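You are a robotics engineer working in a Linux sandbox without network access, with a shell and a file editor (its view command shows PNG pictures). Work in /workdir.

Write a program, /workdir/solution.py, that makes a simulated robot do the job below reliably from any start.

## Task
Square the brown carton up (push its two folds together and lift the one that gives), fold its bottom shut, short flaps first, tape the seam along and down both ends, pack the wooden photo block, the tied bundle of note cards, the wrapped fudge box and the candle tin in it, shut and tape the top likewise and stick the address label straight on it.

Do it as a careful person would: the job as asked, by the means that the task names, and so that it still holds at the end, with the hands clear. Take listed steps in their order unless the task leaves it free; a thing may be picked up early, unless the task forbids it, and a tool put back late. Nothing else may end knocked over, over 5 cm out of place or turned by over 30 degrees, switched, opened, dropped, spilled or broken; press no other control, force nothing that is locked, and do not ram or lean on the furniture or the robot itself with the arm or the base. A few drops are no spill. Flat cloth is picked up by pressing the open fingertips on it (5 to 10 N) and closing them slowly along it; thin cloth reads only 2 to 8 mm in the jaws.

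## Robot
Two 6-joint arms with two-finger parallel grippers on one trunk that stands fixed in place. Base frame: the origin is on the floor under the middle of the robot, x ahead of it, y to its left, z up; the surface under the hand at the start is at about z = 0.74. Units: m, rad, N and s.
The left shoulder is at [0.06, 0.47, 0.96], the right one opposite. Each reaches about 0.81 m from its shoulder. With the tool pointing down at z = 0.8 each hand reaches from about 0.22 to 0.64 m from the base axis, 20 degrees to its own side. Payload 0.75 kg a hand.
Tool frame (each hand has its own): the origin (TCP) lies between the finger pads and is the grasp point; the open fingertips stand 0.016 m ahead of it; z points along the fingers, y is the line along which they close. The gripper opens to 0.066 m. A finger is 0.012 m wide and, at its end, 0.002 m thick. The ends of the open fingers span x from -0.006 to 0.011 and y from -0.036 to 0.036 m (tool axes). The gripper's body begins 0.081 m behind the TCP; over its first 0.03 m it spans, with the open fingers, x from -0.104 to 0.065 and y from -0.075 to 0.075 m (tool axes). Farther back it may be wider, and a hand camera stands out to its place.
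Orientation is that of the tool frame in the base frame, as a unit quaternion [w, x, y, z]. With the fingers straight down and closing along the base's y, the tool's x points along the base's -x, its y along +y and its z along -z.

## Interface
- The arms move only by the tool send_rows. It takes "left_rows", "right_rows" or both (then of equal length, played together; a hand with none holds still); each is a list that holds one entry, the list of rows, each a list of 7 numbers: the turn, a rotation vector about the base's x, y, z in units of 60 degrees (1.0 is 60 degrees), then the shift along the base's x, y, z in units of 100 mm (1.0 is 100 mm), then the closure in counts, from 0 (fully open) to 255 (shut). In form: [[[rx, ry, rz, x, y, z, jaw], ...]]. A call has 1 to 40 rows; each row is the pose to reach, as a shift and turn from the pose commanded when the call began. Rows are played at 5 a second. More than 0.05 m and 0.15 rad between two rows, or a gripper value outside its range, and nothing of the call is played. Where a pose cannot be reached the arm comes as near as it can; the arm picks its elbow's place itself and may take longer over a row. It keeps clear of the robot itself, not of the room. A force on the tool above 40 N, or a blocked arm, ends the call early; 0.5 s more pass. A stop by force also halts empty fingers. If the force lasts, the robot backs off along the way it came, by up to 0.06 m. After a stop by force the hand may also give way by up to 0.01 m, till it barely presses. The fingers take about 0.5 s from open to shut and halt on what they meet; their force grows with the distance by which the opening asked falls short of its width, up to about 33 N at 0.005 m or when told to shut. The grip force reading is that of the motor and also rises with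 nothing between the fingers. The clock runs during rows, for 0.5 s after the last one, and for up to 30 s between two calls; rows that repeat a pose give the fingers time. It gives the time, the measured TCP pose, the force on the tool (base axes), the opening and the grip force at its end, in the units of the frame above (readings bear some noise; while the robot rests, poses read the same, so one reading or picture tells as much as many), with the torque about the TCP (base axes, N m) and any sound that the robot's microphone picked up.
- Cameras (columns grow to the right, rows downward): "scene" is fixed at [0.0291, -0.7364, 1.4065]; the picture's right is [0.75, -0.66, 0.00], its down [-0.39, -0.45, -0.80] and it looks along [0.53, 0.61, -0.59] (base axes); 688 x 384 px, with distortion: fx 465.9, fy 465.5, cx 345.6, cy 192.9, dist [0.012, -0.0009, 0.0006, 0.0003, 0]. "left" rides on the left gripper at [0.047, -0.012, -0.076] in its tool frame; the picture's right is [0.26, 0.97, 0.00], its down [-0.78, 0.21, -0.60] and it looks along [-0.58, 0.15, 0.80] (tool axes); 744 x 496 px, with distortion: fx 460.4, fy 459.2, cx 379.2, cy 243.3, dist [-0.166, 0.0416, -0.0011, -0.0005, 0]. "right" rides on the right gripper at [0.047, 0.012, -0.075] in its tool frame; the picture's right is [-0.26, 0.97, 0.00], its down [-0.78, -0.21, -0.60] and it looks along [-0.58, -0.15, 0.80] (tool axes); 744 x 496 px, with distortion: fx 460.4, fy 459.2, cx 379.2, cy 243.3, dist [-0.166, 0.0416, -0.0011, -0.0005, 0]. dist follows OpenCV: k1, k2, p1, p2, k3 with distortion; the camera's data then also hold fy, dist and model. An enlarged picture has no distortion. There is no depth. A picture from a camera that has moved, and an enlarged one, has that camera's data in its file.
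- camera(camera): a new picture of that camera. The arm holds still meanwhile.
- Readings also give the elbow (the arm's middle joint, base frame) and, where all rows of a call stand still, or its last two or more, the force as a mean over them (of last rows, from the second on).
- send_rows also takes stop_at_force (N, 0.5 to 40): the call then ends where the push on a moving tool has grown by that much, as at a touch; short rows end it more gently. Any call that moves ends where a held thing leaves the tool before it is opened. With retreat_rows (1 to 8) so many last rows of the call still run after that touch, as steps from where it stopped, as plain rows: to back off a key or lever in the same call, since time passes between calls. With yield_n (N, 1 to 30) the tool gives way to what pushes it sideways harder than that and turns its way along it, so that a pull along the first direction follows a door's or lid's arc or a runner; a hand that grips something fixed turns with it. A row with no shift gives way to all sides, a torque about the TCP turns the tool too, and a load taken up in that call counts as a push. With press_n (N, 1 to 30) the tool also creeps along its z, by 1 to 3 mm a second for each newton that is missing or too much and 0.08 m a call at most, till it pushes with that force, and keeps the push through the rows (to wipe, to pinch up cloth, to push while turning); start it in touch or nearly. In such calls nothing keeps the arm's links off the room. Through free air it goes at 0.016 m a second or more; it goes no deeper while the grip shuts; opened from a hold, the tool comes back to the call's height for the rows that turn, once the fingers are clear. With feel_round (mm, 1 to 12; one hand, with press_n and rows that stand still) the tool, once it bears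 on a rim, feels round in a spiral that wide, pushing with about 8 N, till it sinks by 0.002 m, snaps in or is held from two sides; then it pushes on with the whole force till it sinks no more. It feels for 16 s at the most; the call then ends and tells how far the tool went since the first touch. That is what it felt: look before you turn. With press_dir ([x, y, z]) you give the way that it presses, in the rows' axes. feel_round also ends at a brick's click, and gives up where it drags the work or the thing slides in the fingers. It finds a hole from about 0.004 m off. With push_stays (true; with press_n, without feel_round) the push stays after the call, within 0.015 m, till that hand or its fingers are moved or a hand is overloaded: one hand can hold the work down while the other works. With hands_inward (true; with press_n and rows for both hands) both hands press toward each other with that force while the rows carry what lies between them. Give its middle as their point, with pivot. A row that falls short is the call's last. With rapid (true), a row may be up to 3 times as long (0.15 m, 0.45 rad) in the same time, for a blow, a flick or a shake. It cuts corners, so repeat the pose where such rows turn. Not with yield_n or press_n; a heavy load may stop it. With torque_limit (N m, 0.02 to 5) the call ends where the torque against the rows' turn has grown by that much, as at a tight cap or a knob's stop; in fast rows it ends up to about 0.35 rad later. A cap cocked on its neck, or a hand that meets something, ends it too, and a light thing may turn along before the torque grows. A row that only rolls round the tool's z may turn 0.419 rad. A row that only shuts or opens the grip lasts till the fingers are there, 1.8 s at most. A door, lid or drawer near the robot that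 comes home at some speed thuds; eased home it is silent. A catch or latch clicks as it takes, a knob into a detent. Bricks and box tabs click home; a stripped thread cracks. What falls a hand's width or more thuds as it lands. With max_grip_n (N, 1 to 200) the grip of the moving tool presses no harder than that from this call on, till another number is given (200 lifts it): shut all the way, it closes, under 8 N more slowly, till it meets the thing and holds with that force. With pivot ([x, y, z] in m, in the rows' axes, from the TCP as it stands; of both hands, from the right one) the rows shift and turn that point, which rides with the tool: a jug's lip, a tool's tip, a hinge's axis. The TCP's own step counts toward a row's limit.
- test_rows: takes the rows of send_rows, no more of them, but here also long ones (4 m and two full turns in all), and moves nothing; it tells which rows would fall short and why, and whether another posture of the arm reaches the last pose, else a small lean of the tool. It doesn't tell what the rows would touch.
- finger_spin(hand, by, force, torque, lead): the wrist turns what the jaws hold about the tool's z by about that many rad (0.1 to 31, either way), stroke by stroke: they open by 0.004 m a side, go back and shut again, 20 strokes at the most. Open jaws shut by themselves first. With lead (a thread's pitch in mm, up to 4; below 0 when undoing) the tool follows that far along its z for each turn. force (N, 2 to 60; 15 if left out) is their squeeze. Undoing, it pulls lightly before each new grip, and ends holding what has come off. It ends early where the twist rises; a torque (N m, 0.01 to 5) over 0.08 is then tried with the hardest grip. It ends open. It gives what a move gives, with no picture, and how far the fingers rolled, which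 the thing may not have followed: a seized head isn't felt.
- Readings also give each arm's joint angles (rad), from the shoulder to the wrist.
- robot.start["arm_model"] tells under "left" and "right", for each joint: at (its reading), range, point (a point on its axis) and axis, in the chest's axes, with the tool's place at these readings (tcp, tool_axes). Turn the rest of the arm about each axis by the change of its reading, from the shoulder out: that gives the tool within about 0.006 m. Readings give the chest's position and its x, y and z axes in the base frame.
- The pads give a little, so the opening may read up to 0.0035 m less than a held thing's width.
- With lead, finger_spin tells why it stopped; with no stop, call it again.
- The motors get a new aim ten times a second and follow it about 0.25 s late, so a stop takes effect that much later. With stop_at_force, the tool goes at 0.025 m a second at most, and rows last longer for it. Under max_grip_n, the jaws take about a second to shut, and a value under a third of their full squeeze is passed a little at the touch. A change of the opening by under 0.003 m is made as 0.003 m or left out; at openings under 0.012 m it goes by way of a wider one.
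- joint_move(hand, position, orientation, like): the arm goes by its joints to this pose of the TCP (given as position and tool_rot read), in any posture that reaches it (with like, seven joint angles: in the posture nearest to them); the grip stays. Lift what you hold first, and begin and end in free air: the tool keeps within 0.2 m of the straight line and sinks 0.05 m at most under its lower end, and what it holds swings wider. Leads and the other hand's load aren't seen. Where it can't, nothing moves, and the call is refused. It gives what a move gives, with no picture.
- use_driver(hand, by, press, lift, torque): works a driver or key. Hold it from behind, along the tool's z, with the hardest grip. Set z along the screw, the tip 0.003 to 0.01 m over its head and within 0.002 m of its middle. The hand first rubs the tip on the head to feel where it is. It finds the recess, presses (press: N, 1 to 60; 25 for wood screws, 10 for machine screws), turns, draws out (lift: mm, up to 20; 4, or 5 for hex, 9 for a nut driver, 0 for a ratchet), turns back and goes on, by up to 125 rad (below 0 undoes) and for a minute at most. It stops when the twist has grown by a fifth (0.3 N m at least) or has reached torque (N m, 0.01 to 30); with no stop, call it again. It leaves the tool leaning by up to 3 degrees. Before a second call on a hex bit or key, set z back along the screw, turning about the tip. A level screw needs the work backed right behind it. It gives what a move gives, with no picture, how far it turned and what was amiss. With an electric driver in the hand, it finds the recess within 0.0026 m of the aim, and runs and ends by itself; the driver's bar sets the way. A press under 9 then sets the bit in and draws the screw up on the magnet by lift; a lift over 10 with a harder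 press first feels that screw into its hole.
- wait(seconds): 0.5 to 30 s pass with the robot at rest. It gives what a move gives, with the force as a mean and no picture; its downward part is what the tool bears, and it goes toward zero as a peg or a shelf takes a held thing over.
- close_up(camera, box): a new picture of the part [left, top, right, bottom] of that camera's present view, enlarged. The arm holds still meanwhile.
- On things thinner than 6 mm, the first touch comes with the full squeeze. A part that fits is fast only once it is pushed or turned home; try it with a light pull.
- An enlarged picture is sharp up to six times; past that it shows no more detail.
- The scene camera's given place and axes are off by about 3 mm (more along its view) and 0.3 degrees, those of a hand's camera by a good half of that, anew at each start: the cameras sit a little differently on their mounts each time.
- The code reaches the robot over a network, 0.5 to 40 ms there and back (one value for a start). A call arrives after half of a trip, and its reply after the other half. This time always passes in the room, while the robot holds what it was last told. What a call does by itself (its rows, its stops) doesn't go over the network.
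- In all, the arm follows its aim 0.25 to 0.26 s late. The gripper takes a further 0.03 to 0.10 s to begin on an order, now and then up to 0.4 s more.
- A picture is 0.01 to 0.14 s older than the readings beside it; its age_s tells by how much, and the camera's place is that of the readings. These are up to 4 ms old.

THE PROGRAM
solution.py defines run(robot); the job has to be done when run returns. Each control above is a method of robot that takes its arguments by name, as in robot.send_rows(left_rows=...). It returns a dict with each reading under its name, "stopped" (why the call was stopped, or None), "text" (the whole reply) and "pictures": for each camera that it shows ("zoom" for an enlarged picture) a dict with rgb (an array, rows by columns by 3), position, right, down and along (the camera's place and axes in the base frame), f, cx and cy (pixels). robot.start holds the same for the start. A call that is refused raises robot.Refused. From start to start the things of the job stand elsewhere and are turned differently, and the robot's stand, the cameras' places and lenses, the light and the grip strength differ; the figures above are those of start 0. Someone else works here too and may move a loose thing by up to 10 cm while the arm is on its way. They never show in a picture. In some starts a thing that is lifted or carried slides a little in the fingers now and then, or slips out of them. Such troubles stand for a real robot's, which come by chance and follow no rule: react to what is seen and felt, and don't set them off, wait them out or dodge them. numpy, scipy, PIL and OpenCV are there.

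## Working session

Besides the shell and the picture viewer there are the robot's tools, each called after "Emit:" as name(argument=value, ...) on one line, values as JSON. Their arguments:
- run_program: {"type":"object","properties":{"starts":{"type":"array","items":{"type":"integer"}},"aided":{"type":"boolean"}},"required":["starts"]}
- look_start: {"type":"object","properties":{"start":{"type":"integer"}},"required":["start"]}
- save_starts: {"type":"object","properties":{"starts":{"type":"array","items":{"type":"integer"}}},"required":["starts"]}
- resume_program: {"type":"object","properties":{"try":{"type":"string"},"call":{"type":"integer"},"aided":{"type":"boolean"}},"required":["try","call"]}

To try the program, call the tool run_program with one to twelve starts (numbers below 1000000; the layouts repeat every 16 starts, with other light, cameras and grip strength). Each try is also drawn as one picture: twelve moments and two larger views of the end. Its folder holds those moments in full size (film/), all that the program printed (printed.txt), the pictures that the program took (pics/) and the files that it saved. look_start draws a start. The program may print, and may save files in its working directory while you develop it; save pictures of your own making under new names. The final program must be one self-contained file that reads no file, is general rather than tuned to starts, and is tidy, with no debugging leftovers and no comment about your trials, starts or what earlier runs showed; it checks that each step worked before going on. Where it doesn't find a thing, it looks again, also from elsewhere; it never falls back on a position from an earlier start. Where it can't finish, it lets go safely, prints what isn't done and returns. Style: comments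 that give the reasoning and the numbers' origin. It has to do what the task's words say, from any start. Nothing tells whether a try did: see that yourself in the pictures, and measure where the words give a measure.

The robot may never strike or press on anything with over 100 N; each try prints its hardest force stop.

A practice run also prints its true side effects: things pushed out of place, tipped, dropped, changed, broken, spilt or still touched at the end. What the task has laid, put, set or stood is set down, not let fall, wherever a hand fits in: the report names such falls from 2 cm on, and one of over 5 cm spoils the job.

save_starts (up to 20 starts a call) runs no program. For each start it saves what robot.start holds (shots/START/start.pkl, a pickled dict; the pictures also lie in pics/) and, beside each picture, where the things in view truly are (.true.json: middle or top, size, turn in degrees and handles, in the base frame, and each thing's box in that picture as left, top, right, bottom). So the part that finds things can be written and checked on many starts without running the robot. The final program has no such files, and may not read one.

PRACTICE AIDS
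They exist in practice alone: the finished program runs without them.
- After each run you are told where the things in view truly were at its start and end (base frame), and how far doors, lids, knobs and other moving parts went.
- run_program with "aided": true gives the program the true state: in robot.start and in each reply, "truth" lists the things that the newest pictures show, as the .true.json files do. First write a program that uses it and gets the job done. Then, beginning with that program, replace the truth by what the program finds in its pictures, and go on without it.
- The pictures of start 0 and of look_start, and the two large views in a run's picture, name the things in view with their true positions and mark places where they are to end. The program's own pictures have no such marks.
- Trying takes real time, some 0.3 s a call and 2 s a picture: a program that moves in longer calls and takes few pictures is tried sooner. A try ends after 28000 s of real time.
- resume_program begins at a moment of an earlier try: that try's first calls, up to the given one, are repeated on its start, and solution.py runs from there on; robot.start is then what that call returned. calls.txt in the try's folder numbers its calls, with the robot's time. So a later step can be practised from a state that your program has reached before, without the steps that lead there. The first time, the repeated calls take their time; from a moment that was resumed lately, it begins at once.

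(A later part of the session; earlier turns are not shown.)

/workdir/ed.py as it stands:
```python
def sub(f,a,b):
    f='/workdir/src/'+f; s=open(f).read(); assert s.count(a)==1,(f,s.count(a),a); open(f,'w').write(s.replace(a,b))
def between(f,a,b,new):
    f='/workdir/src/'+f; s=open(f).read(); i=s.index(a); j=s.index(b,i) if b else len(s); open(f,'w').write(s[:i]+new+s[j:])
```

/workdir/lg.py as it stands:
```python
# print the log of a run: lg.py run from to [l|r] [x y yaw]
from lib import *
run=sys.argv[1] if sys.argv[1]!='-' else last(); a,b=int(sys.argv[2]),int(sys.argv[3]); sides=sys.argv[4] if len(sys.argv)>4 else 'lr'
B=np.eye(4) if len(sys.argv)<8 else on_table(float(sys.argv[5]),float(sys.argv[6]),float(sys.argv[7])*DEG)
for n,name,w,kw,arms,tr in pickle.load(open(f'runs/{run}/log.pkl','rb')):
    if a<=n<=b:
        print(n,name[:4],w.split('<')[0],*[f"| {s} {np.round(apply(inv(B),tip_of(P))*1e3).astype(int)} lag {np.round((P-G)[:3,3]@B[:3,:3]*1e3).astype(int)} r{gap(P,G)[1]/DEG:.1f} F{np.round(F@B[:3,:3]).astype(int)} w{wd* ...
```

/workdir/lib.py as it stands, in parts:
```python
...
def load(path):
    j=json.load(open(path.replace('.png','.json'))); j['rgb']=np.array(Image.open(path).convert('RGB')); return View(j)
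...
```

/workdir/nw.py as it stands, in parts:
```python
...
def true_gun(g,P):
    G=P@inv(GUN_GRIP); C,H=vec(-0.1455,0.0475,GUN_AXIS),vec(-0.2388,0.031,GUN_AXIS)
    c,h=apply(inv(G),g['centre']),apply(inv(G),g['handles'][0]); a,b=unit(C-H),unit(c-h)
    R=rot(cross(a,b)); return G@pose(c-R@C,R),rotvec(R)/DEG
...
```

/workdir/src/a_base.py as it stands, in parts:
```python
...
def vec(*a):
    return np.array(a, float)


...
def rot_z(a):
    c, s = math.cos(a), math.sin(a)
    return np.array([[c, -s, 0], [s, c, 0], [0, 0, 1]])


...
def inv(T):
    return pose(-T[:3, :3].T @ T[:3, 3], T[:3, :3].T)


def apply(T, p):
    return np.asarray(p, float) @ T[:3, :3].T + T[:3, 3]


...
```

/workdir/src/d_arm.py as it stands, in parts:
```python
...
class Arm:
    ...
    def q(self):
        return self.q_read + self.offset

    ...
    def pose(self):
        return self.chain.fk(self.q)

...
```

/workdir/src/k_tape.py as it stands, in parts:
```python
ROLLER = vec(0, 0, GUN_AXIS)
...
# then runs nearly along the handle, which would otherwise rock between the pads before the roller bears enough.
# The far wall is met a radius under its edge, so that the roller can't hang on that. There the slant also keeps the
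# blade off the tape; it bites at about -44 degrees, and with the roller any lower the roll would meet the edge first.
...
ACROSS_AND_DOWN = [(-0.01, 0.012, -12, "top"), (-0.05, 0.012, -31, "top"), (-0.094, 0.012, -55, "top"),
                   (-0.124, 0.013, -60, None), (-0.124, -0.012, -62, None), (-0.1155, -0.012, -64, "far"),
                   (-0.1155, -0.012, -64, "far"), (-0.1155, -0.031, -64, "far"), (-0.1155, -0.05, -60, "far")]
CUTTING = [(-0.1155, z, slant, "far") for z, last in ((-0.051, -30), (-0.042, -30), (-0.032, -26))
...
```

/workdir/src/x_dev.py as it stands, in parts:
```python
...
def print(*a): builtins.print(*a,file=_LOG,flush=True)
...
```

```bash
cd /workdir; grep -E "RETRY|FAILED|END|REFUSED|NOT box|stuck label" runs/100_start*/out.txt | cut -c10-230
```

```text
start48/out.txt:[106] RETRY: the fingers miss the candle tin
start48/out.txt:[112] RETRY: the candle tin keeps moving
start48/out.txt:[273] RETRY: a move ended early: stopped in row 19 (right hand): the held thing left the tool; the commanded pose is now the measured one
start48/out.txt:[576] RETRY: a move ended early: stopped in row 3 (right hand): the held thing left the tool; the commanded pose is now the measured one
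start48/out.txt:[812] RETRY: a move ended early: out of reach
start48/out.txt:[814] REFUSED joint_move the robot refuses a call (it found no way there; nothing moved) @jump<regain
start48/out.txt:[830] RETRY: the address label can't be found
start48/out.txt:[846] RETRY: the address label can't be found
start48/out.txt:[861] FAILED Failed("the address label can't be found") ['stick_label:2587', 'attempt:1463', 'label_once:2577', 'take_label:2530', 'confirm:1403', 'seek:1396']
start49/out.txt:[794] RETRY: the tape isn't on the far end
start49/out.txt:[889] RETRY: the tape isn't on the far end
start49/out.txt:[984] RETRY: the tape isn't on the far end
start49/out.txt:[1096] RETRY: the tape isn't on the far end
start49/out.txt:[1257]   saw stuck label [  0.323  -0.092 -89.669] sup 0.92 col 0.98 @find<label_once<stick_label
start49/out.txt:END
start50/out.txt:[97] RETRY: the note cards keeps moving
start50/out.txt:[815]   saw stuck label [  0.375  -0.17  -93.62 ] sup 0.90 col 0.97 @find<label_once<stick_label
start50/out.txt:END
start51/out.txt:[140] RETRY: a move ended early: stopped in row 1 (right hand): the force on the tool passed its limit at 40 N (the readings are from after the stop); the commanded pose is now the measured one
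start51/out.txt:[147] RETRY: a move ended early: stopped in row 4 (right hand): the force on the tool passed its limit at 40 N (the readings are from after the stop); the commanded pose is now the measured one
start51/out.txt:[155] RETRY: a move ended early: stopped in row 2 (right hand): the force on the tool passed its limit at 42 N (the readings are from after the stop); the commanded pose is now the measured one
start51/out.txt:[162] RETRY: a move ended early: stopped in row 2 (right hand): the force on the tool passed its limit at 40 N (the readings are from after the stop); the commanded pose is now the measured one
start51/out.txt:[628]   NOT box [ 0.398 -0.249] [-45.  88.  -6.  -0. -83. -57.] sup 0.54 err [-14.8  15.7] 0.3 | bb=90 bt=-62 fb=90 ft=-58 lb=90 lw=88 rb=90 rt=32 @find<see_box<pack
start51/out.txt:[682]   NOT box [ 0.422 -0.273] [-43.  99.   2.  -1. -82. -57.] sup 0.55 err [-3.1  2.9] 0.5 | bb=90 bt=-62 fb=90 ft=-58 lb=90 lw=88 rb=90 rt=40 @find<see_box<pull_box
start51/out.txt:[685] RETRY: the box doesn't follow the fingers
start51/out.txt:[697] RETRY: the box doesn't follow the fingers
start51/out.txt:[709] RETRY: the box doesn't follow the fingers
start51/out.txt:[721] FAILED Failed("the box doesn't follow the fingers") ['bring_to_work:2658', 'attempt:1463', 'pull_box:1931']
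start52/out.txt:[139] RETRY: the flat carton keeps moving
start52/out.txt:[148] RETRY: the flat carton keeps moving
start52/out.txt:[783]   NOT box [ 0.335 -0.218] [-92.  91.  90.  90.  90.  90.] sup 0.57 err [ -8.1 -41.1] -15.9 | bb=90 bt=90 fb=90 ft=90 lb=90 lt=90 lw=89 rb=90 rt=90 @find<see_box<slide_box
start52/out.txt:[840]   NOT box [ 0.339 -0.214] [-91.  91.  90.  90.  90.  90.] sup 0.57 err [ -4. -37.] -15.0 | bb=90 bt=90 fb=90 ft=90 lb=90 lt=90 lw=89 rb=90 rt=90 @find<see_box<label_once
start52/out.txt:[842]   saw stuck label [  0.333  -0.212 -91.886] sup 0.64 col 0.99 @find<label_once<stick_label
start52/out.txt:END
start53/out.txt:[723] RETRY: the tape isn't on the far end
start53/out.txt:[782] RETRY: a move ended early: stopped in row 24 (right hand): the held thing left the tool; the commanded pose is now the measured one
start53/out.txt:[862]   saw stuck label [  0.384  -0.1   -46.701] sup 0.92 col 0.98 @find<label_once<stick_label
start53/out.txt:END
start55/out.txt:[104] RETRY: a move ended early: stopped in row 12 (left hand): the held thing left the tool; the commanded pose is now the measured one
start55/out.txt:[119] RETRY: a move ended early: stopped in row 16 (left hand): the held thing left the tool; the commanded pose is now the measured one
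start55/out.txt:[738] RETRY: the tape isn't on the far end
start55/out.txt:[888]   saw stuck label [  0.336  -0.177 -86.651] sup 0.97 col 1.00 @find<label_once<stick_label
start55/out.txt:END
start57/out.txt:[319]   NOT box [0.326 0.044] [-48.  90.  90.  90.  90.  90.] sup 0.46 err [ 29.3 -24.4] 0.4 | bb=90 fb=90 lb=90 lw=89 rb=90 @find<see_box<check_tape
start57/out.txt:[321]   NOT box [0.264 0.111] [-48.  90.  90.  90.  90.  90.] sup 0.44 err [-32.5  43.2] 0.3 | bb=90 fb=90 lb=90 lw=89 rb=90 @find<see_box<check_tape
start57/out.txt:[323]   NOT box [0.265 0.111] [-48.  90.  90.  90.  90.  90.] sup 0.44 err [-32.5  42.9] 0.3 | bb=90 fb=90 lb=90 lw=89 rb=90 @find<see_box<check_tape
start57/out.txt:[323] RETRY: the box can't be made out
start57/out.txt:[342]   NOT box [0.365 0.002] [-47.  90.  90.  90.  90.  90.] sup 0.35 err [ 67.8 -65.9] 0.7 | bb=90 fb=90 lb=90 lw=89 rb=90 @find<see_box<lay_tape
start57/out.txt:[344]   NOT box [0.279 0.096] [-47.  90.  90.  90.  90.  90.] sup 0.57 err [-18.4  28.5] 0.6 | bb=90 fb=90 lb=90 lw=89 rb=90 @find<see_box<lay_tape
start57/out.txt:[346]   NOT box [0.279 0.096] [-47.  90.  90.  90.  90.  90.] sup 0.58 err [-17.7  27.7] 0.6 | bb=90 fb=90 lb=90 lw=89 rb=90 @find<see_box<lay_tape
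start57/out.txt:[346] RETRY: the box can't be made out
start57/out.txt:[374]   NOT box [0.364 0.003] [-47.  90.  90.  90.  90.  90.] sup 0.36 err [ 66.8 -65.2] 0.7 | bb=90 fb=90 lb=90 lw=89 rb=90 @find<see_box<lay_tape
start57/out.txt:[392] RETRY: the tape doesn't take on the box's end
start57/out.txt:[402] FAILED NoRoom('there is no room or reach for moving the box') ['tape_seam:2393', 'attempt:1463', 'tape_once:2383', 'slide_box:2071', 'plan_stage:1694']
start58/out.txt:[120] RETRY: the fingers miss the note cards
start58/out.txt:[152] RETRY: the flat carton keeps moving
start58/out.txt:[815]   saw stuck label [  0.374  -0.258 -52.467] sup 0.92 col 0.98 @find<label_once<stick_label
start58/out.txt:END
start60/out.txt:[163] RETRY: the flat carton doesn't follow the fingers
start60/out.txt:[172] RETRY: the flat carton keeps moving
start60/out.txt:[793] RETRY: the tape isn't on the far end
start60/out.txt:[887] RETRY: the tape isn't on the far end
start60/out.txt:[981] RETRY: the tape isn't on the far end
start60/out.txt:[1090] RETRY: the tape isn't on the far end
start60/out.txt:[1184] FAILED Failed("the tape isn't on the far end") ['tape_seam:2393', 'attempt:1463', 'tape_once:2389', 'check_tape:2378']
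start62/out.txt:[104] RETRY: a move ended early: stopped in row 1 (left hand): the held thing left the tool; the commanded pose is now the measured one
start62/out.txt:[137] RETRY: the fingers miss the photo block
start62/out.txt:[143] RETRY: the fingers miss the photo block
start62/out.txt:[151] RETRY: the fingers miss the photo block
start62/out.txt:[157] FAILED Failed('the fingers miss the photo block') ['clear_table:1651', 'attempt:1463', 'move_aside:1644', 'move_ware:1611', 'pick_up:1575']
start63/out.txt:[147] RETRY: the note cards comes down on something
start63/out.txt:[170] RETRY: the note cards comes down on something
start63/out.txt:[193] RETRY: the note cards comes down on something
start63/out.txt:[217] FAILED Failed('the note cards comes down on something') ['clear_table:1651', 'attempt:1463', 'move_aside:1644', 'move_ware:1614', 'put_down:1595']
```

```bash
cd /workdir; cat legs.py fw.py; sed -n '/== mark 13/,$p' runs/100_start60/out.txt | head -40 | cut -c1-200
```

```text
from lib import *
ims=[]
for run in sys.argv[1:]:
    for v in [v for v in views(run) if 'check_tape' in v.where and 'see_box' not in v.where]:
        im=cv2.resize(v.rgb[80:400,200:560],(225,200),interpolation=cv2.INTER_AREA); cv2.putText(im,f'{run[:3]}_{run[9:]} {v.n}',(3,14),0,0.45,(255,255,0)); ims.append(im)
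tile(ims,min(len(ims),8))
# true roller per call: fw.py run from to
from nw import *
if os.environ.get("GG"): exec(os.environ["GG"]); import nw; nw.GUN_GRIP=GUN_GRIP
run=sys.argv[1]; rng=[tuple(map(int,a.split('-'))) for a in sys.argv[2:]]
L=pickle.load(open(f'runs/{run}/log.pkl','rb')); txt=open(f'runs/{run}/out.txt').read(); snd={int(n):s for n,s in re.findall(r'\[(\d+)\] ! \[.heard: ([^\]]*)',txt)}
B=None
for n,name,w,kw,arms,tr in L:
    T={t['name']:t for t in tr or []}
    if 'brown carton inside' in T:
        t=T['brown carton inside']; y=t['yaw']*DEG
        if math.cos(y+50*DEG)<0: y+=math.pi
        B=pose((*t['top'][:2],0.909 if t['top'][2]>0.85 else 0.84),rot_z(y))
    if any(a<=n<=b for a,b in rng) and name=='send_rows' and 'red tape gun' in T:
        P,Gl,F,wd=arms[1]; G,r=true_gun(T['red tape gun'],P); G=inv(B)@G; nom=lambda A:np.round(apply(inv(B)@A@inv(GUN_GRIP),ROLLER)*1e3).astype(int)
        print(n,'true',np.round(apply(G,ROLLER)*1e3).astype(int),'hand',nom(P),'goal',nom(Gl),'sl',round(math.degrees(math.atan2(-G[0,0],-G[2,0]))),'turn',np.round(r[1:],1),f'w{wd*1e3:.1f}','F',np.round(F@B[:3,:3]).astype(int),'box',np.round(B[:2,3]*1e3).astype(int),snd.get(n,''))
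== mark 13 call 697 t 1646
[701]   saw tape gun [ 0.648 -0.642  4.781] sup 0.91 col 2.48 err [ 3.7 -0.6] -0.2 @confirm<take_gun<tape_once
[708]   right holds tape gun w=0.0229
[716]   saw box [ 0.371 -0.087] [-48.  91.  86.  90.  47.  48.] sup 0.93 err [3.8 1.3] -0.0 | bb=90 bt=46 fb=90 ft=48 lb=90 lt=88 lw=89 rb=90 rt=88 @find<see_box<lay_tape
[722]   gun roller off [-0.2 -5.8 -3.9] w=0.0218
[727] ! ['heard: rip'] @ roll_tape<lay_tape
[729] ! ['heard: snap, rip'] @ roll_tape<lay_tape
[730] ! ['heard: rip'] @ roll_tape<lay_tape
[774] ! ['heard: snap'] @ roll_tape<lay_tape
[788]   saw box [ 0.375 -0.092] [-47.  91.  90.  90.  90.  90.] sup 0.83 err [ 7.6 -4.4] 0.7 | bb=90 bt=90 fb=90 ft=90 lb=90 lt=90 lw=89 rb=90 rt=90 @find<see_box<check_tape
[793] RETRY: the tape isn't on the far end
[796]   saw tape gun [ 0.65  -0.649  4.266] sup 0.91 col 2.49 err [3.6 1. ] 0.3 @confirm<take_gun<tape_once
[803]   right holds tape gun w=0.0229
[811]   saw box [ 0.375 -0.092] [-47.  91.  90.  90.  90.  90.] sup 0.86 err [ 7.9 -3.6] 0.8 | bb=90 bt=90 fb=90 ft=90 lb=90 lt=90 lw=89 rb=90 rt=90 @find<see_box<lay_tape
[817]   gun roller off [ 0.6 -4.8 -3.4] w=0.0218
[821] ! ['heard: rip'] @ roll_tape<lay_tape
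[823] ! ['heard: rip, snap, rip'] @ roll_tape<lay_tape
[868] ! ['heard: snap'] @ roll_tape<lay_tape
[882]   saw box [ 0.382 -0.102] [-46.  91.  90.  90.  90.  90.] sup 0.82 err [ 14.6 -13.8] 2.1 | bb=90 bt=90 fb=90 ft=90 lb=90 lt=90 lw=89 rb=90 rt=90 @find<see_box<check_tape
[887] RETRY: the tape isn't on the far end
[890]   saw tape gun [ 0.655 -0.654  3.966] sup 0.91 col 2.48 err [3.  0.1] -0.0 @confirm<take_gun<tape_once
[897]   right holds tape gun w=0.0229
[905]   saw box [ 0.381 -0.101] [-46.  91.  90.  90.  90.  90.] sup 0.88 err [ 14.4 -12.9] 2.1 | bb=90 bt=90 fb=90 ft=90 lb=90 lt=90 lw=89 rb=90 rt=90 @find<see_box<lay_tape
[911]   gun roller off [ 0.8 -5.1 -4.1] w=0.0218
[915] ! ['heard: rip'] @ roll_tape<lay_tape
[917] ! ['heard: rip, snap, rip'] @ roll_tape<lay_tape
[962] ! ['heard: snap'] @ roll_tape<lay_tape
[976]   saw box [ 0.39  -0.113] [-45.  91.  90.  90.  90.  90.] sup 0.83 err [ 22.7 -25.2] 3.0 | bb=90 bt=90 fb=90 ft=90 lb=90 lt=90 lw=89 rb=90 rt=90 @find<see_box<check_tape
[981] RETRY: the tape isn't on the far end
[997]   saw box [ 0.371 -0.081] [-47.  91.  90.  90.  90.  90.] sup 0.85 err [4.4 7.5] 0.6 | bb=90 bt=90 fb=90 ft=90 lb=90 lt=90 lw=89 rb=90 rt=90 @find<see_box<slide_box
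[1001]   saw tape gun [ 0.66  -0.66   3.583] sup 0.92 col 2.51 err [ 3.4 -0.5] -0.4 @confirm<take_gun<tape_once
[1007]   right holds tape gun w=0.0229
[1014]   saw box [ 0.372 -0.08 ] [-47.  91.  90.  90.  90.  90.] sup 0.88 err [4.5 8. ] 0.7 | bb=90 bt=90 fb=90 ft=90 lb=90 lt=90 lw=89 rb=90 rt=90 @find<see_box<lay_tape
[1020]   gun roller off [ 1.5 -4.8 -5.3] w=0.0218
[1024] ! ['heard: rip'] @ roll_tape<lay_tape
[1026] ! ['heard: rip, snap, rip'] @ roll_tape<lay_tape
[1071] ! ['heard: snap'] @ roll_tape<lay_tape
[1085]   saw box [ 0.38  -0.091] [-46.  91.  90.  90.  90.  90.] sup 0.83 err [12.7 -3.1] 1.8 | bb=90 bt=90 fb=90 ft=90 lb=90 lt=90 lw=89 rb=90 rt=90 @find<see_box<check_tape
[1090] RETRY: the tape isn't on the far end
[1093]   saw tape gun [ 0.662 -0.666  2.884] sup 0.91 col 2.50 err [ 2.9 -0.5] -0.1 @confirm<take_gun<tape_once
```

```bash
cd /workdir; export OMP_NUM_THREADS=1; python3 legs.py 100_start60 100_start55 100_start53
```

```text
(no output)
```

View /workdir/v/m.png

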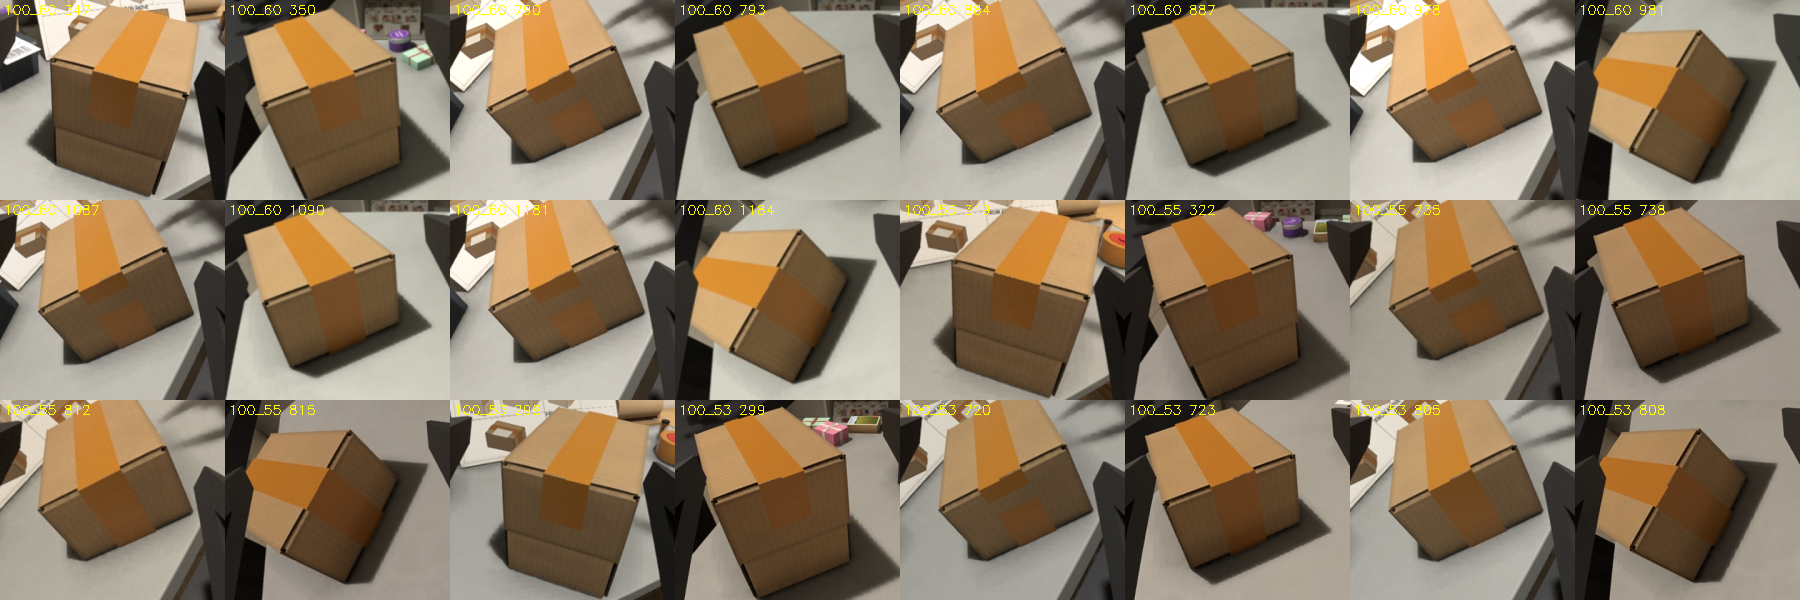

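```bash
cd /workdir; export OMP_NUM_THREADS=1; python3 fw.py 100_start60 742-776; echo; grep -n "snap" runs/100_start55/out.txt | cut -c1-60;  python3 fw.py 100_start55 700-712
```

```text
742 true [-35 -11  10] hand [-40   1  12] goal [-43   0  14] sl -32 turn [-2.5  0.9] w21.8 F [ 3 -3  3] box [367 -88] 
743 true [-82 -15  13] hand [-88  -2  10] goal [-89   0  14] sl -56 turn [-3.2  1.4] w21.8 F [ 4 -3  3] box [367 -88] 
744 true [-116  -14   16] hand [-120   -2   16] goal [-119    0   18] sl -60 turn [-2.9  0.3] w21.8 F [ 3 -3 -2] box [367 -88] 
745 true [-115  -12   -9] hand [-119   -2   -8] goal [-120    0   -7] sl -62 turn [-2.4  0.2] w21.8 F [ 4 -3 -1] box [367 -88] 
746 true [-104  -13   -9] hand [-105    1   -5] goal [-111    0   -7] sl -63 turn [-3.3 -1.4] w22.0 F [-5  1 -1] box [367 -88] 
747 true [-104  -14  -10] hand [-103    0   -3] goal [-106    0   -6] sl -63 turn [-3.7 -2.3] w22.0 F [-10   3  -6] box [367 -88] 
748 true [-103  -14  -10] hand [-104    5   -6] goal [-103    0  -25] sl -65 turn [-4.8 -1.1] w21.8 F [-9  0  4] box [367 -88] 
749 true [-104  -13  -11] hand [-110    7  -17] goal [-103    0  -45] sl -66 turn [-5.2  2.9] w22.3 F [-11   1   9] box [367 -88] 
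750 true [-103  -13   -9] hand [-113    6  -17] goal [-108    0  -43] sl -57 turn [-5.  4.] w22.4 F [-12   2   4] box [367 -88] 
751 true [-102  -14   -8] hand [-114    8  -15] goal [-112    0  -42] sl -53 turn [-5.6  4. ] w22.4 F [-10   1   4] box [367 -88] 
752 true [-103  -12   -8] hand [-114    8  -14] goal [-113    0  -43] sl -49 turn [-5.4  3.7] w22.4 F [-10   1   6] box [367 -88] 
753 true [-101  -11   -6] hand [-114   10  -12] goal [-113    0  -43] sl -45 turn [-5.8  4.5] w22.4 F [-10   1   9] box [367 -88] 
754 true [-104  -10   -7] hand [-113   12  -10] goal [-114    0  -43] sl -40 turn [-6.   2.9] w22.3 F [-9  1  9] box [367 -88] 
755 true [-103   -9   -6] hand [-112   14   -8] goal [-113    0  -45] sl -35 turn [-6.1  2.7] w22.1 F [-9  0 11] box [367 -88] 
756 true [-102  -12   -8] hand [-107   10  -11] goal [-113    0  -36] sl -54 turn [-6.1  1.7] w21.8 F [-4 -1  7] box [367 -88] 
757 true [-104  -13   -8] hand [-108    9  -11] goal [-108    0  -38] sl -50 turn [-5.8  1.4] w21.8 F [-10   2   6] box [367 -88] 
758 true [-104  -13   -7] hand [-108    9  -10] goal [-107    0  -39] sl -47 turn [-5.7  1.6] w21.8 F [-10   2   7] box [367 -88] 
759 true [-103  -12   -7] hand [-108   11   -9] goal [-108    0  -39] sl -42 turn [-6.2  1.5] w21.8 F [-10   2   8] box [367 -88] 
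760 true [-103  -12   -6] hand [-107   11   -7] goal [-108    0  -39] sl -38 turn [-6.4  1.3] w21.8 F [-8  1  9] box [367 -88] 
761 true [-103  -12   -6] hand [-105   14   -6] goal [-106    0  -40] sl -33 turn [-7.1  0.8] w21.8 F [-9  1 10] box [367 -88] 
762 true [-103  -11   -8] hand [-103   10   -8] goal [-107    0  -28] sl -52 turn [-5.6 -0.1] w21.8 F [-3 -2  7] box [367 -88] 
763 true [-101  -14   -6] hand [-103    6   -7] goal [-103    0  -28] sl -49 turn [-5.4  0.3] w21.8 F [-10   3   2] box [367 -88] 
764 true [-102  -14   -7] hand [-103    6   -7] goal [-103    0  -29] sl -45 turn [-5.4  0.1] w21.8 F [-10   1   4] box [367 -88] 
765 true [-102  -12   -6] hand [-103    6   -6] goal [-103    0  -29] sl -41 turn [-4.7  0.3] w21.8 F [-10   0   4] box [367 -88] 
766 true [-100  -11   -5] hand [-103    9   -5] goal [-103    0  -29] sl -37 turn [-5.2  0.5] w21.8 F [-9  2  6] box [367 -88] 
767 true [-103  -13   -6] hand [-102    9   -4] goal [-102    0  -30] sl -31 turn [-5.9 -0.5] w21.8 F [-9  1  7] box [367 -88] 
768 true [-101  -13   -5] hand [-100   11   -3] goal [-102    0  -30] sl -27 turn [-6.3 -0.3] w21.8 F [-9  3  8] box [367 -88] 
769 true [-106  -10  -10] hand [-132    9  -26] goal [-134    0  -47] sl -49 turn [-4.6  9.6] w24.2 F [ 4 -6  9] box [367 -88] 
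770 true [-154  -13   33] hand [-152   -2   37] goal [-153    0   41] sl -14 turn [-2.3 -0.9] w21.8 F [-4  4 -5] box [367 -88] 
771 true [-153  -12   33] hand [-152   -2   36] goal [-153    0   41] sl -14 turn [-2.3 -0.9] w21.8 F [-4  4 -7] box [367 -88] 
772 true [-154  -11   33] hand [-151   -2   37] goal [-153    0   41] sl -14 turn [-1.9 -1.3] w21.8 F [-2  4 -5] box [367 -88] 
773 true [-152  -13   33] hand [-151   -2   37] goal [-153    0   41] sl -14 turn [-2.3 -0.9] w21.8 F [-3  4 -6] box [367 -88] 
774 true [-47 -12  83] hand [-44  -1  87] goal [-43   0  90] sl 1 turn [-2. -1.] w21.8 F [-4  5 -4] box [367 -88] snap'
775 true [198 -11 -47] hand [201   2 -44] goal [201   3 -40] sl 2 turn [-2.1 -1.3] w21.8 F [-1  0 -2] box [367 -88] 
776 true [ 299 -240  -79] hand [ 305 -237  -76] goal [ 305 -236  -75] sl 22 turn [-0.5 -0.3] w21.8 F [-2 -3 -4] box [367 -88] 

51:[297] ! ['heard: snap'] @ roll_tape<lay_tape
104:[673] ! ['heard: snap, rip'] @ roll_tape<lay_tape
106:[718] ! ['heard: snap'] @ roll_tape<lay_tape
114:[768] ! ['heard: rip, snap, rip'] @ roll_tape<lay_tape
115:[789] ! ['heard: snap, rip'] @ roll_tape<lay_tape
116:[791] ! ['heard: snap'] @ roll_tape<lay_tape
700 true [-103   -6   -9] hand [-103   11   -9] goal [-111    2  -33] sl -54 turn [-4.9  1.6] w22.0 F [-4 -1  7] box [367 -78] 
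701 true [-101   -8   -8] hand [-103   10   -8] goal [-104    2  -36] sl -51 turn [-5.1  1.9] w22.0 F [-11   2   6] box [367 -78] 
702 true [-101   -7   -7] hand [-104   12   -7] goal [-103    2  -36] sl -47 turn [-5.2  2.1] w22.0 F [-10   2   6] box [367 -78] 
703 true [-101   -6   -7] hand [-104   13   -6] goal [-103    2  -36] sl -43 turn [-5.4  1.8] w22.0 F [-11   3   7] box [367 -78] 
704 true [-103   -6   -7] hand [-103   14   -4] goal [-103    2  -36] sl -38 turn [-5.9  1.4] w22.0 F [-9  1  9] box [367 -78] 
705 true [-100   -7   -5] hand [-102   17   -3] goal [-102    2  -36] sl -34 turn [-7.2  1.6] w22.0 F [-8  1 11] box [367 -78] 
706 true [-102   -5   -8] hand [-99  12  -5] goal [-103    2  -25] sl -52 turn [-4.8  0. ] w21.8 F [-4  0  6] box [367 -78] 
707 true [-100   -9   -7] hand [-99  10  -4] goal [-99   2 -27] sl -49 turn [-5.4  0.5] w21.8 F [-10   3   4] box [367 -78] 
708 true [-100   -6   -6] hand [-99  10  -4] goal [-99   2 -27] sl -45 turn [-4.3  0.7] w21.8 F [-9  3  5] box [367 -78] 
709 true [-100   -8   -6] hand [-99  10  -3] goal [-98   2 -28] sl -41 turn [-4.9  0.6] w21.8 F [-9  1  5] box [367 -78] 
710 true [-101   -8   -6] hand [-98  11  -2] goal [-98   2 -28] sl -37 turn [-5.4  0.3] w21.8 F [-9  2  6] box [367 -78] 
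711 true [-101   -7   -5] hand [-98  12  -1] goal [-98   2 -28] sl -32 turn [-5.3  0.3] w21.8 F [-9  2  7] box [367 -78] 
712 true [-100   -6   -5] hand [-97  14   0] goal [-98   2 -28] sl -28 turn [-6.1  0.2] w21.8 F [-9  2  7] box [367 -78] 
```

```bash
cd /workdir; export OMP_NUM_THREADS=1; cat nw.py | head -30; python3 - <<'EOF'
import pickle
L=pickle.load(open('runs/100_start60/log.pkl','rb'))
for n,name,w,kw,arms,tr in L:
    if n in (742,745,746,747,748,750,761): print(n,[(t['name'][6:],[round(c*1e3,1) for c in t.get('centre',t.get('top'))],t.get('now')) for t in tr if 'brown' in t['name']])
EOF
```

```text
# near-wall passes: true roller in the true box
from lib import *
import re
def true_gun(g,P):
    G=P@inv(GUN_GRIP); C,H=vec(-0.1455,0.0475,GUN_AXIS),vec(-0.2388,0.031,GUN_AXIS)
    c,h=apply(inv(G),g['centre']),apply(inv(G),g['handles'][0]); a,b=unit(C-H),unit(c-h)
    R=rot(cross(a,b)); return G@pose(c-R@C,R),rotvec(R)/DEG
if __name__=='__main__':
  for run in sys.argv[1:]:
    L=pickle.load(open(f'runs/{run}/log.pkl','rb')); txt=open(f'runs/{run}/out.txt').read(); rips={int(n) for n in re.findall(r'\[(\d+)\] ! \[.heard[^\n]*rip',txt)}
    B=None; k=0; prev=''
    for n,name,w,kw,arms,tr in L:
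        T={t['name']:t for t in tr or []}
        if 'brown carton inside' in T:
            t=T['brown carton inside']; y=t['yaw']*DEG
            if math.cos(y+50*DEG)<0: y+=math.pi
            B=pose((*t['top'][:2],0.909 if t['top'][2]>0.85 else 0.84),rot_z(y))
        if not w.startswith('roll_tape'): k=0
        if w.startswith('roll_tape'):
            k+=1
            if k==3 and 'red tape gun' in T:
                P,Gl,F,wd=arms[1]; G,r=true_gun(T['red tape gun'],P); G=inv(B)@G
                print(run[4:],n,'roller',np.round(apply(G,ROLLER)*1e3).astype(int),'axis',np.round(G[:3,2][::2]/DEG,1),'sl',round(math.degrees(math.atan2(-G[0,0],-G[2,0]))),'turn',np.round(r[1:],1),f'w{wd*1e3:.1f}','F',np.round(F@B[:3,:3]).astype(int),'RIP' if rips&set(range(n-2,n+3)) else 'later' if rips&set(range(n,n+8)) else '--')
742 [('carton', [422.0, -43.0, 790.0], None), ('carton front top flap', [396.0, -66.0, 838.0], 90.4), ('carton left wall', [302.0, -15.0, 790.0], 88.9), ('carton back top flap', [343.0, -116.0, 838.0], 90.3), ('carton right top flap', [413.0, -141.0, 834.0], 90.2), ('carton back wall', [316.0, -140.0, 790.0], 91.1), ('carton right wall', [437.0, -167.0, 790.0], 88.9)]
745 [('carton', [422.0, -43.0, 790.0], None), ('carton front top flap', [396.0, -66.0, 838.0], 90.3), ('carton left wall', [302.0, -15.0, 790.0], 89.0), ('carton back top flap', [343.0, -116.0, 838.0], 90.3), ('carton right top flap', [413.0, -141.0, 834.0], 90.2), ('carton back wall', [316.0, -140.0, 790.0], 91.0), ('carton right wall', [437.0, -168.0, 790.0], 89.0)]
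746 [('carton', [424.0, -45.0, 790.0], None), ('carton front top flap', [397.0, -68.0, 838.0], 90.3), ('carton left wall', [303.0, -18.0, 790.0], 89.0), ('carton back top flap', [345.0, -119.0, 838.0], 90.2), ('carton right top flap', [415.0, -143.0, 834.0], 90.2), ('carton back wall', [319.0, -142.0, 790.0], 91.0), ('carton right wall', [440.0, -169.0, 790.0], 89.0)]
747 [('carton', [424.0, -45.0, 790.0], None), ('carton front top flap', [398.0, -69.0, 838.0], 90.3), ('carton left wall', [303.0, -18.0, 790.0], 89.0), ('carton back top flap', [346.0, -119.0, 838.0], 90.2), ('carton right top flap', [416.0, -143.0, 834.0], 90.2), ('carton back wall', [319.0, -143.0, 790.0], 91.0), ('carton right wall', [440.0, -169.0, 790.0], 89.0)]
748 [('carton', [424.0, -45.0, 790.0], None), ('carton front top flap', [398.0, -69.0, 838.0], 90.3), ('carton left wall', [303.0, -19.0, 790.0], 89.0), ('carton back top flap', [346.0, -119.0, 838.0], 90.2), ('carton right top flap', [416.0, -143.0, 834.0], 90.2), ('carton back wall', [319.0, -143.0, 790.0], 91.0), ('carton right wall', [440.0, -170.0, 790.0], 89.0)]
750 [('carton', [424.0, -45.0, 790.0], None), ('carton front top flap', [398.0, -69.0, 838.0], 90.3), ('carton left wall', [303.0, -19.0, 790.0], 89.0), ('carton back top flap', [346.0, -119.0, 838.0], 90.2), ('carton right top flap', [416.0, -144.0, 834.0], 90.2), ('carton back wall', [319.0, -143.0, 790.0], 91.0), ('carton right wall', [440.0, -170.0, 790.0], 89.0)]
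761 [('carton', [425.0, -45.0, 790.0], None), ('carton front top flap', [398.0, -69.0, 838.0], 90.3), ('carton left wall', [304.0, -19.0, 790.0], 89.0), ('carton back top flap', [346.0, -119.0, 838.0], 90.1), ('carton right top flap', [416.0, -144.0, 834.0], 90.1), ('carton back wall', [320.0, -143.0, 790.0], 91.0), ('carton right wall', [440.0, -170.0, 790.0], 89.0)]
```

```bash
cd /workdir; export OMP_NUM_THREADS=1; cat > fw2.py <<'EOF'
# far-wall passes: true roller relative to the true far wall
from nw import *
for run in sys.argv[1:]:
    L=pickle.load(open(f'runs/{run}/log.pkl','rb')); rows=[]; W={}
    for n,name,w,kw,arms,tr in L:
        T={t['name']:t for t in tr or []}; W.update(T)
        if name=='send_rows' and w.startswith('roll_tape') and 'red tape gun' in T:
            walls=[vec(*W['brown carton '+k+' wall']['centre']) for k in ('left','right')]; walls.sort(key=lambda p:-p[1])
            d=walls[1]-walls[0]; B=pose((*walls[0][:2],0.909 if walls[0][2]>0.82 else 0.84),rot_z(math.atan2(d[1],d[0])))
            P,Gl,F,wd=arms[1]; G,r=true_gun(T['red tape gun'],P); G=inv(B)@G
            rows.append((n,apply(G,ROLLER)*1e3,math.degrees(math.atan2(-G[0,0],-G[2,0])),F@B[:3,:3],wd,B[2,3]))
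    for k,r in enumerate(rows):
        if k and r[1][2]<2 and r[1][0]<0 and rows[k-1][1][2]>5 and rows[k-1][2]<-50:
            print(run[9:],r[0],'bot' if r[5]>0.9 else 'top',' | '.join(f'{q[1][0]:.0f} {q[1][2]:.0f} F{q[3][0]:.0f},{q[3][2]:.0f}' for q in rows[k:k+6]),f'y{r[1][1]:.0f}')
EOF
python3 fw2.py $(ls runs | grep 100_) 096_start37
```

```text
48 258 bot -19 -13 F-1,-2 | -10 -13 F-6,-1 | -9 -13 F-12,-6 | -10 -31 F-6,0 | -10 -54 F-10,-4 | -11 -56 F-9,-5 y-5
48 710 top -8 -9 F4,0 | -9 -11 F-9,1 | -8 -15 F-1,-1 | -10 -31 F-2,1 | -8 -51 F-6,-1 | -9 -65 F-8,-6 y-3
49 295 bot -19 -10 F-1,-2 | -8 -9 F-10,-2 | -9 -10 F-12,-4 | -9 -25 F-6,-0 | -9 -49 F-10,-3 | -10 -56 F-10,-5 y-0
49 745 top -21 -12 F4,-2 | -9 -9 F-6,-1 | -9 -9 F-11,-4 | -8 -9 F-5,7 | -8 -10 F-11,9 | -9 -9 F-10,5 y-3
49 840 top -27 -11 F5,-1 | -10 -9 F-7,-2 | -9 -9 F-10,-4 | -9 -9 F-7,6 | -10 -10 F-8,7 | -10 -10 F-10,3 y-5
49 935 top -23 -9 F4,-2 | -11 -9 F-5,-1 | -9 -8 F-11,-4 | -9 -9 F-7,6 | -9 -9 F-11,8 | -8 -9 F-12,3 y-6
49 1047 top -25 -10 F6,-1 | -10 -9 F-9,-2 | -10 -10 F-12,-6 | -10 -11 F-8,5 | -8 -9 F-13,8 | -8 -9 F-12,4 y-8
49 1142 top -25 -13 F4,-2 | -11 -11 F-5,-1 | -10 -16 F-11,-6 | -10 -29 F-7,0 | -9 -48 F-7,-0 | -11 -57 F-10,-6 y-5
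50 278 bot -13 -17 F-1,-2 | -3 -25 F-6,-2 | -3 -29 F-11,-5 | -3 -44 F-6,-0 | -4 -64 F-9,-4 | -3 -67 F-8,-8 y-7
50 700 top -12 -17 F4,-2 | -3 -26 F-3,0 | -2 -32 F-9,-7 | -4 -41 F-2,0 | -3 -59 F-4,-0 | -3 -66 F-7,-8 y-2
51 329 bot -13 -14 F-0,-3 | -3 -12 F-6,-2 | -1 -11 F-10,-5 | -1 -26 F-7,0 | -1 -48 F-8,0 | -3 -57 F-9,-4 y-11
52 292 bot -12 -11 F-0,-2 | -3 -10 F-7,-1 | -2 -10 F-11,-3 | -2 -27 F-7,-0 | -2 -45 F-8,-1 | -1 -57 F-8,-5 y-3
52 720 top -15 -12 F3,-3 | -2 -9 F-5,0 | -0 -9 F-11,-5 | -0 -10 F-8,6 | -2 -46 F-6,-1 | -2 -52 F-9,-5 y-3
53 267 bot -15 -12 F-1,-3 | -10 -14 F-6,-2 | -8 -11 F-11,-6 | -8 -27 F-6,0 | -8 -46 F-8,2 | -9 -54 F-10,-5 y-1
53 674 top -18 -10 F5,-1 | -10 -9 F-6,-1 | -10 -8 F-11,-6 | -9 -9 F-6,6 | -9 -10 F-10,8 | -9 -9 F-11,4 y-10
53 769 top -25 -13 F4,-2 | -8 -9 F-6,-1 | -8 -9 F-10,-7 | -8 -28 F-7,-0 | -8 -48 F-7,1 | -9 -53 F-10,-5 y-10
55 290 bot -11 -9 F0,-2 | -2 -9 F-6,-2 | -2 -8 F-12,-5 | -2 -10 F-8,4 | -2 -11 F-14,7 | -2 -50 F-10,-6 y-6
55 689 top -12 -9 F5,-1 | -2 -9 F-5,-0 | 0 -8 F-10,-6 | -0 -10 F-7,6 | 0 -9 F-10,8 | 1 -8 F-11,4 y-8
55 784 top -8 -13 F4,-2 | 2 -12 F-6,-1 | 2 -12 F-11,-5 | 4 -29 F-6,1 | 3 -49 F-8,-1 | 4 -56 F-9,-6 y-2
58 297 bot -12 -12 F0,-2 | -3 -11 F-6,-1 | -4 -12 F-10,-5 | -5 -31 F-6,0 | -4 -55 F-8,-3 | -5 -62 F-9,-7 y-4
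58 712 top -15 -13 F4,-3 | -2 -13 F-5,0 | -2 -20 F-10,-6 | -2 -34 F-6,-1 | -1 -60 F-9,-6 | -3 -62 F-8,-6 y-5
60 318 bot -19 -10 F-1,-2 | -9 -9 F-7,-1 | -7 -9 F-11,-4 | -9 -10 F-10,5 | -10 -48 F-7,0 | -11 -53 F-10,-6 y-7
60 745 top -18 -9 F4,-1 | -9 -9 F-5,-1 | -10 -10 F-10,-6 | -9 -10 F-9,4 | -9 -11 F-11,9 | -9 -9 F-12,4 y-13
60 839 top -23 -11 F4,-2 | -8 -9 F-5,-1 | -9 -9 F-10,-5 | -8 -9 F-8,6 | -9 -11 F-11,7 | -9 -8 F-10,4 y-7
60 933 top -24 -13 F4,-2 | -9 -9 F-5,-2 | -8 -8 F-10,-6 | -8 -10 F-7,6 | -9 -11 F-10,7 | -8 -9 F-11,4 y-9
60 1042 top -23 -11 F5,-1 | -9 -9 F-4,-3 | -10 -10 F-11,-5 | -8 -10 F-9,6 | -8 -10 F-10,8 | -8 -9 F-11,4 y-12
60 1136 top -24 -12 F4,-3 | -8 -8 F-5,-1 | -9 -9 F-10,-6 | -8 -9 F-9,5 | -8 -10 F-11,9 | -9 -9 F-11,4 y-9
37 263 bot -14 -13 F-0,-2 | -9 -19 F-5,-1 | -9 -28 F-10,-6 | -9 -50 F-6,0 | -10 -71 F-5,-0 | -11 -75 F-8,-7 y-12
```

```bash
cd /workdir; export OMP_NUM_THREADS=1; python3 - <<'EOF'
from ed import *
sub('k_tape.py','''(-0.124, -0.012, -62, None), (-0.1155, -0.012, -64, "far"),
                   (-0.1155, -0.012, -64, "far"), (-0.1155, -0.031, -64, "far"),''','''(-0.124, -0.021, -62, None), (-0.1155, -0.021, -64, "far"),
                   (-0.1155, -0.021, -64, "far"), (-0.1155, -0.035, -64, "far"),''')
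sub('k_tape.py','''The far wall is met a radius under its edge, so that the roller can't hang on that.''','''The far wall is met well under the short flap's crease, whose groove would hold the roller.''')
EOF
sed -n '/== mark 3/,$p' runs/100_start62/out.txt | cut -c1-170; python3 lg.py 100_start62 130 157 l | grep -v "settle\|view"; sed -n '/== mark 3/,$p' runs/100_start63/out.txt | cut -c1-170 | head -30
```

```text
== mark 3 call 79 t 183
[81]   saw candle tin [0.409 0.217 0.   ] sup 0.90 col 0.87 err [-0.4 -2.7] 83.0 @confirm<pick_up<move_ware
[84]   left holds candle tin w=0.0507
[97]   saw note cards [ 0.445  0.09  84.854] sup 0.90 col 0.86 err [ 0.2 -1.8] -0.1 @confirm<pick_up<move_ware
[102]   left holds note cards w=0.0513
[104] ! ['stopped in row 1 (left hand): the held thing left the tool; the commanded pose is now the measured one'] @ move_ware<move_aside
[104] RETRY: a move ended early: stopped in row 1 (left hand): the held thing left the tool; the commanded pose is now the measured one
[110]   saw note cards [  0.444   0.091 -94.964] sup 0.89 col 0.86 err [-1. -1.] 0.0 @find<seek<find_fallen
[113]   saw note cards [  0.444   0.09  -94.854] sup 0.89 col 0.83 err [-1.2 -1.7] 0.1 @confirm<pick_up<move_ware
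[118]   left holds note cards w=0.0513
[131]   saw photo block [ 0.334  0.079 56.498] sup 0.58 col 0.49 err [12.8 -0.4] -89.5 @confirm<pick_up<move_ware
[137] RETRY: the fingers miss the photo block
[139]   saw photo block [ 0.333  0.079 56.406] sup 0.58 col 0.46 err [13.  -0.3] -89.6 @confirm<pick_up<move_ware
[143] RETRY: the fingers miss the photo block
[145]   saw photo block [ 0.333  0.079 56.234] sup 0.59 col 0.44 err [12.9 -0.2] -89.8 @confirm<pick_up<move_ware
[151] RETRY: the fingers miss the photo block
[153]   saw photo block [ 0.334  0.077 55.936] sup 0.57 col 0.50 err [13.  -0.9] 89.9 @confirm<pick_up<move_ware
[157] FAILED Failed('the fingers miss the photo block') ['clear_table:1651', 'attempt:1463', 'move_aside:1644', 'move_ware:1611', 'pick_up:1575']
130 send pick_up | l [296 106 851] lag [-1 -1 -1] r0.4 F[-2  3  0] w66
131 came pick_up | l [296 106 851] lag [-1 -1 -1] r0.4 F[-2  3  0] w66
132 send pick_up | l [335  77 781] lag [ 1 -1 -1] r0.1 F[-3  4  1] w66
135 send pick_up | l [335  77 763] lag [ 1 -1 11] r0.9 F[-2  3 16] w66
136 send pick_up | l [336  77 763] lag [ 2 -1 11] r1.0 F[-2  3 16] w66
137 send pick_up | l [333  80 800] lag [-1  2 -2] r0.7 F[ 1  0 -3] w66
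138 send pick_up | l [296 103 851] lag [ 0  0 -1] r0.5 F[ 3 -4 -2] w66
139 came pick_up | l [296 103 851] lag [ 0  0 -1] r0.5 F[ 3 -4 -2] w66
140 send pick_up | l [333  80 783] lag [0 1 1] r0.1 F[-4  4  1] w66
141 send pick_up | l [336  77 763] lag [ 3 -2 11] r0.9 F[-2  5 16] w66
142 send pick_up | l [336  77 763] lag [ 3 -2 11] r0.9 F[-2  4 15] w66
143 send pick_up | l [334  78 801] lag [ 2 -1 -1] r0.4 F[-2  1 -3] w66
144 send pick_up | l [297 103 850] lag [ 1 -1 -2] r0.4 F[ 3 -5 -2] w66
145 came pick_up | l [297 103 850] lag [ 1 -1 -2] r0.4 F[ 3 -5 -2] w66
146 send pick_up | l [332  77 781] lag [-1 -2 -1] r0.4 F[-3  4  0] w66
149 send pick_up | l [334  79 763] lag [ 1  0 11] r0.5 F[-4  4 16] w66
150 send pick_up | l [335  78 763] lag [ 2 -1 11] r0.8 F[-3  3 15] w66
151 send pick_up | l [332  80 801] lag [-1  2 -1] r0.5 F[ 0  1 -4] w66
152 send pick_up | l [295 105 850] lag [ 0  1 -2] r0.4 F[ 3 -4 -1] w66
153 came pick_up | l [295 105 850] lag [ 0  1 -2] r0.4 F[ 3 -4 -1] w66
154 send pick_up | l [333  77 783] lag [-1  0  1] r0.3 F[-3  4  1] w66
155 send pick_up | l [336  74 763] lag [ 2 -3 11] r1.1 F[-2  4 16] w66
156 send pick_up | l [337  74 763] lag [ 2 -3 11] r1.2 F[-2  4 17] w66
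157 send pick_up | l [335  75 801] lag [ 1 -2 -1] r0.5 F[-1  0 -3] w66
== mark 3 call 99 t 244
[101]   saw fudge box [ 0.401  0.171 76.075] sup 0.91 col 0.86 err [-2.  -0.5] 0.1 @confirm<pick_up<move_ware
[106]   left holds fudge box w=0.0497
[120]   saw photo block [ 0.332  0.067 80.763] sup 0.90 col 0.54 err [-2. -1.] -0.2 @confirm<pick_up<move_ware
[125]   left holds photo block w=0.0534
[138]   saw note cards [  0.468   0.062 -57.178] sup 0.90 col 0.51 err [-2.8 -1.6] -0.2 @confirm<pick_up<move_ware
[141]   left holds note cards w=0.0515
[147] RETRY: the note cards comes down on something
[159]   saw note cards [  0.47    0.065 -57.712] sup 0.90 col 0.83 err [-1.9 -1.3] 0.3 @confirm<pick_up<move_ware
[164]   left holds note cards w=0.0515
[170] RETRY: the note cards comes down on something
[182]   saw note cards [  0.467   0.066 -58.009] sup 0.90 col 0.83 err [-2.1 -0.8] -0.0 @confirm<pick_up<move_ware
[187]   left holds note cards w=0.0513
[193] RETRY: the note cards comes down on something
[206]   saw note cards [  0.465   0.069 -58.047] sup 0.90 col 0.84 err [-2.7 -1.6] -0.0 @confirm<pick_up<move_ware
[211]   left holds note cards w=0.0515
[217] FAILED Failed('the note cards comes down on something') ['clear_table:1651', 'attempt:1463', 'move_aside:1644', 'move_ware:1614', 'put_down:1595']
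```

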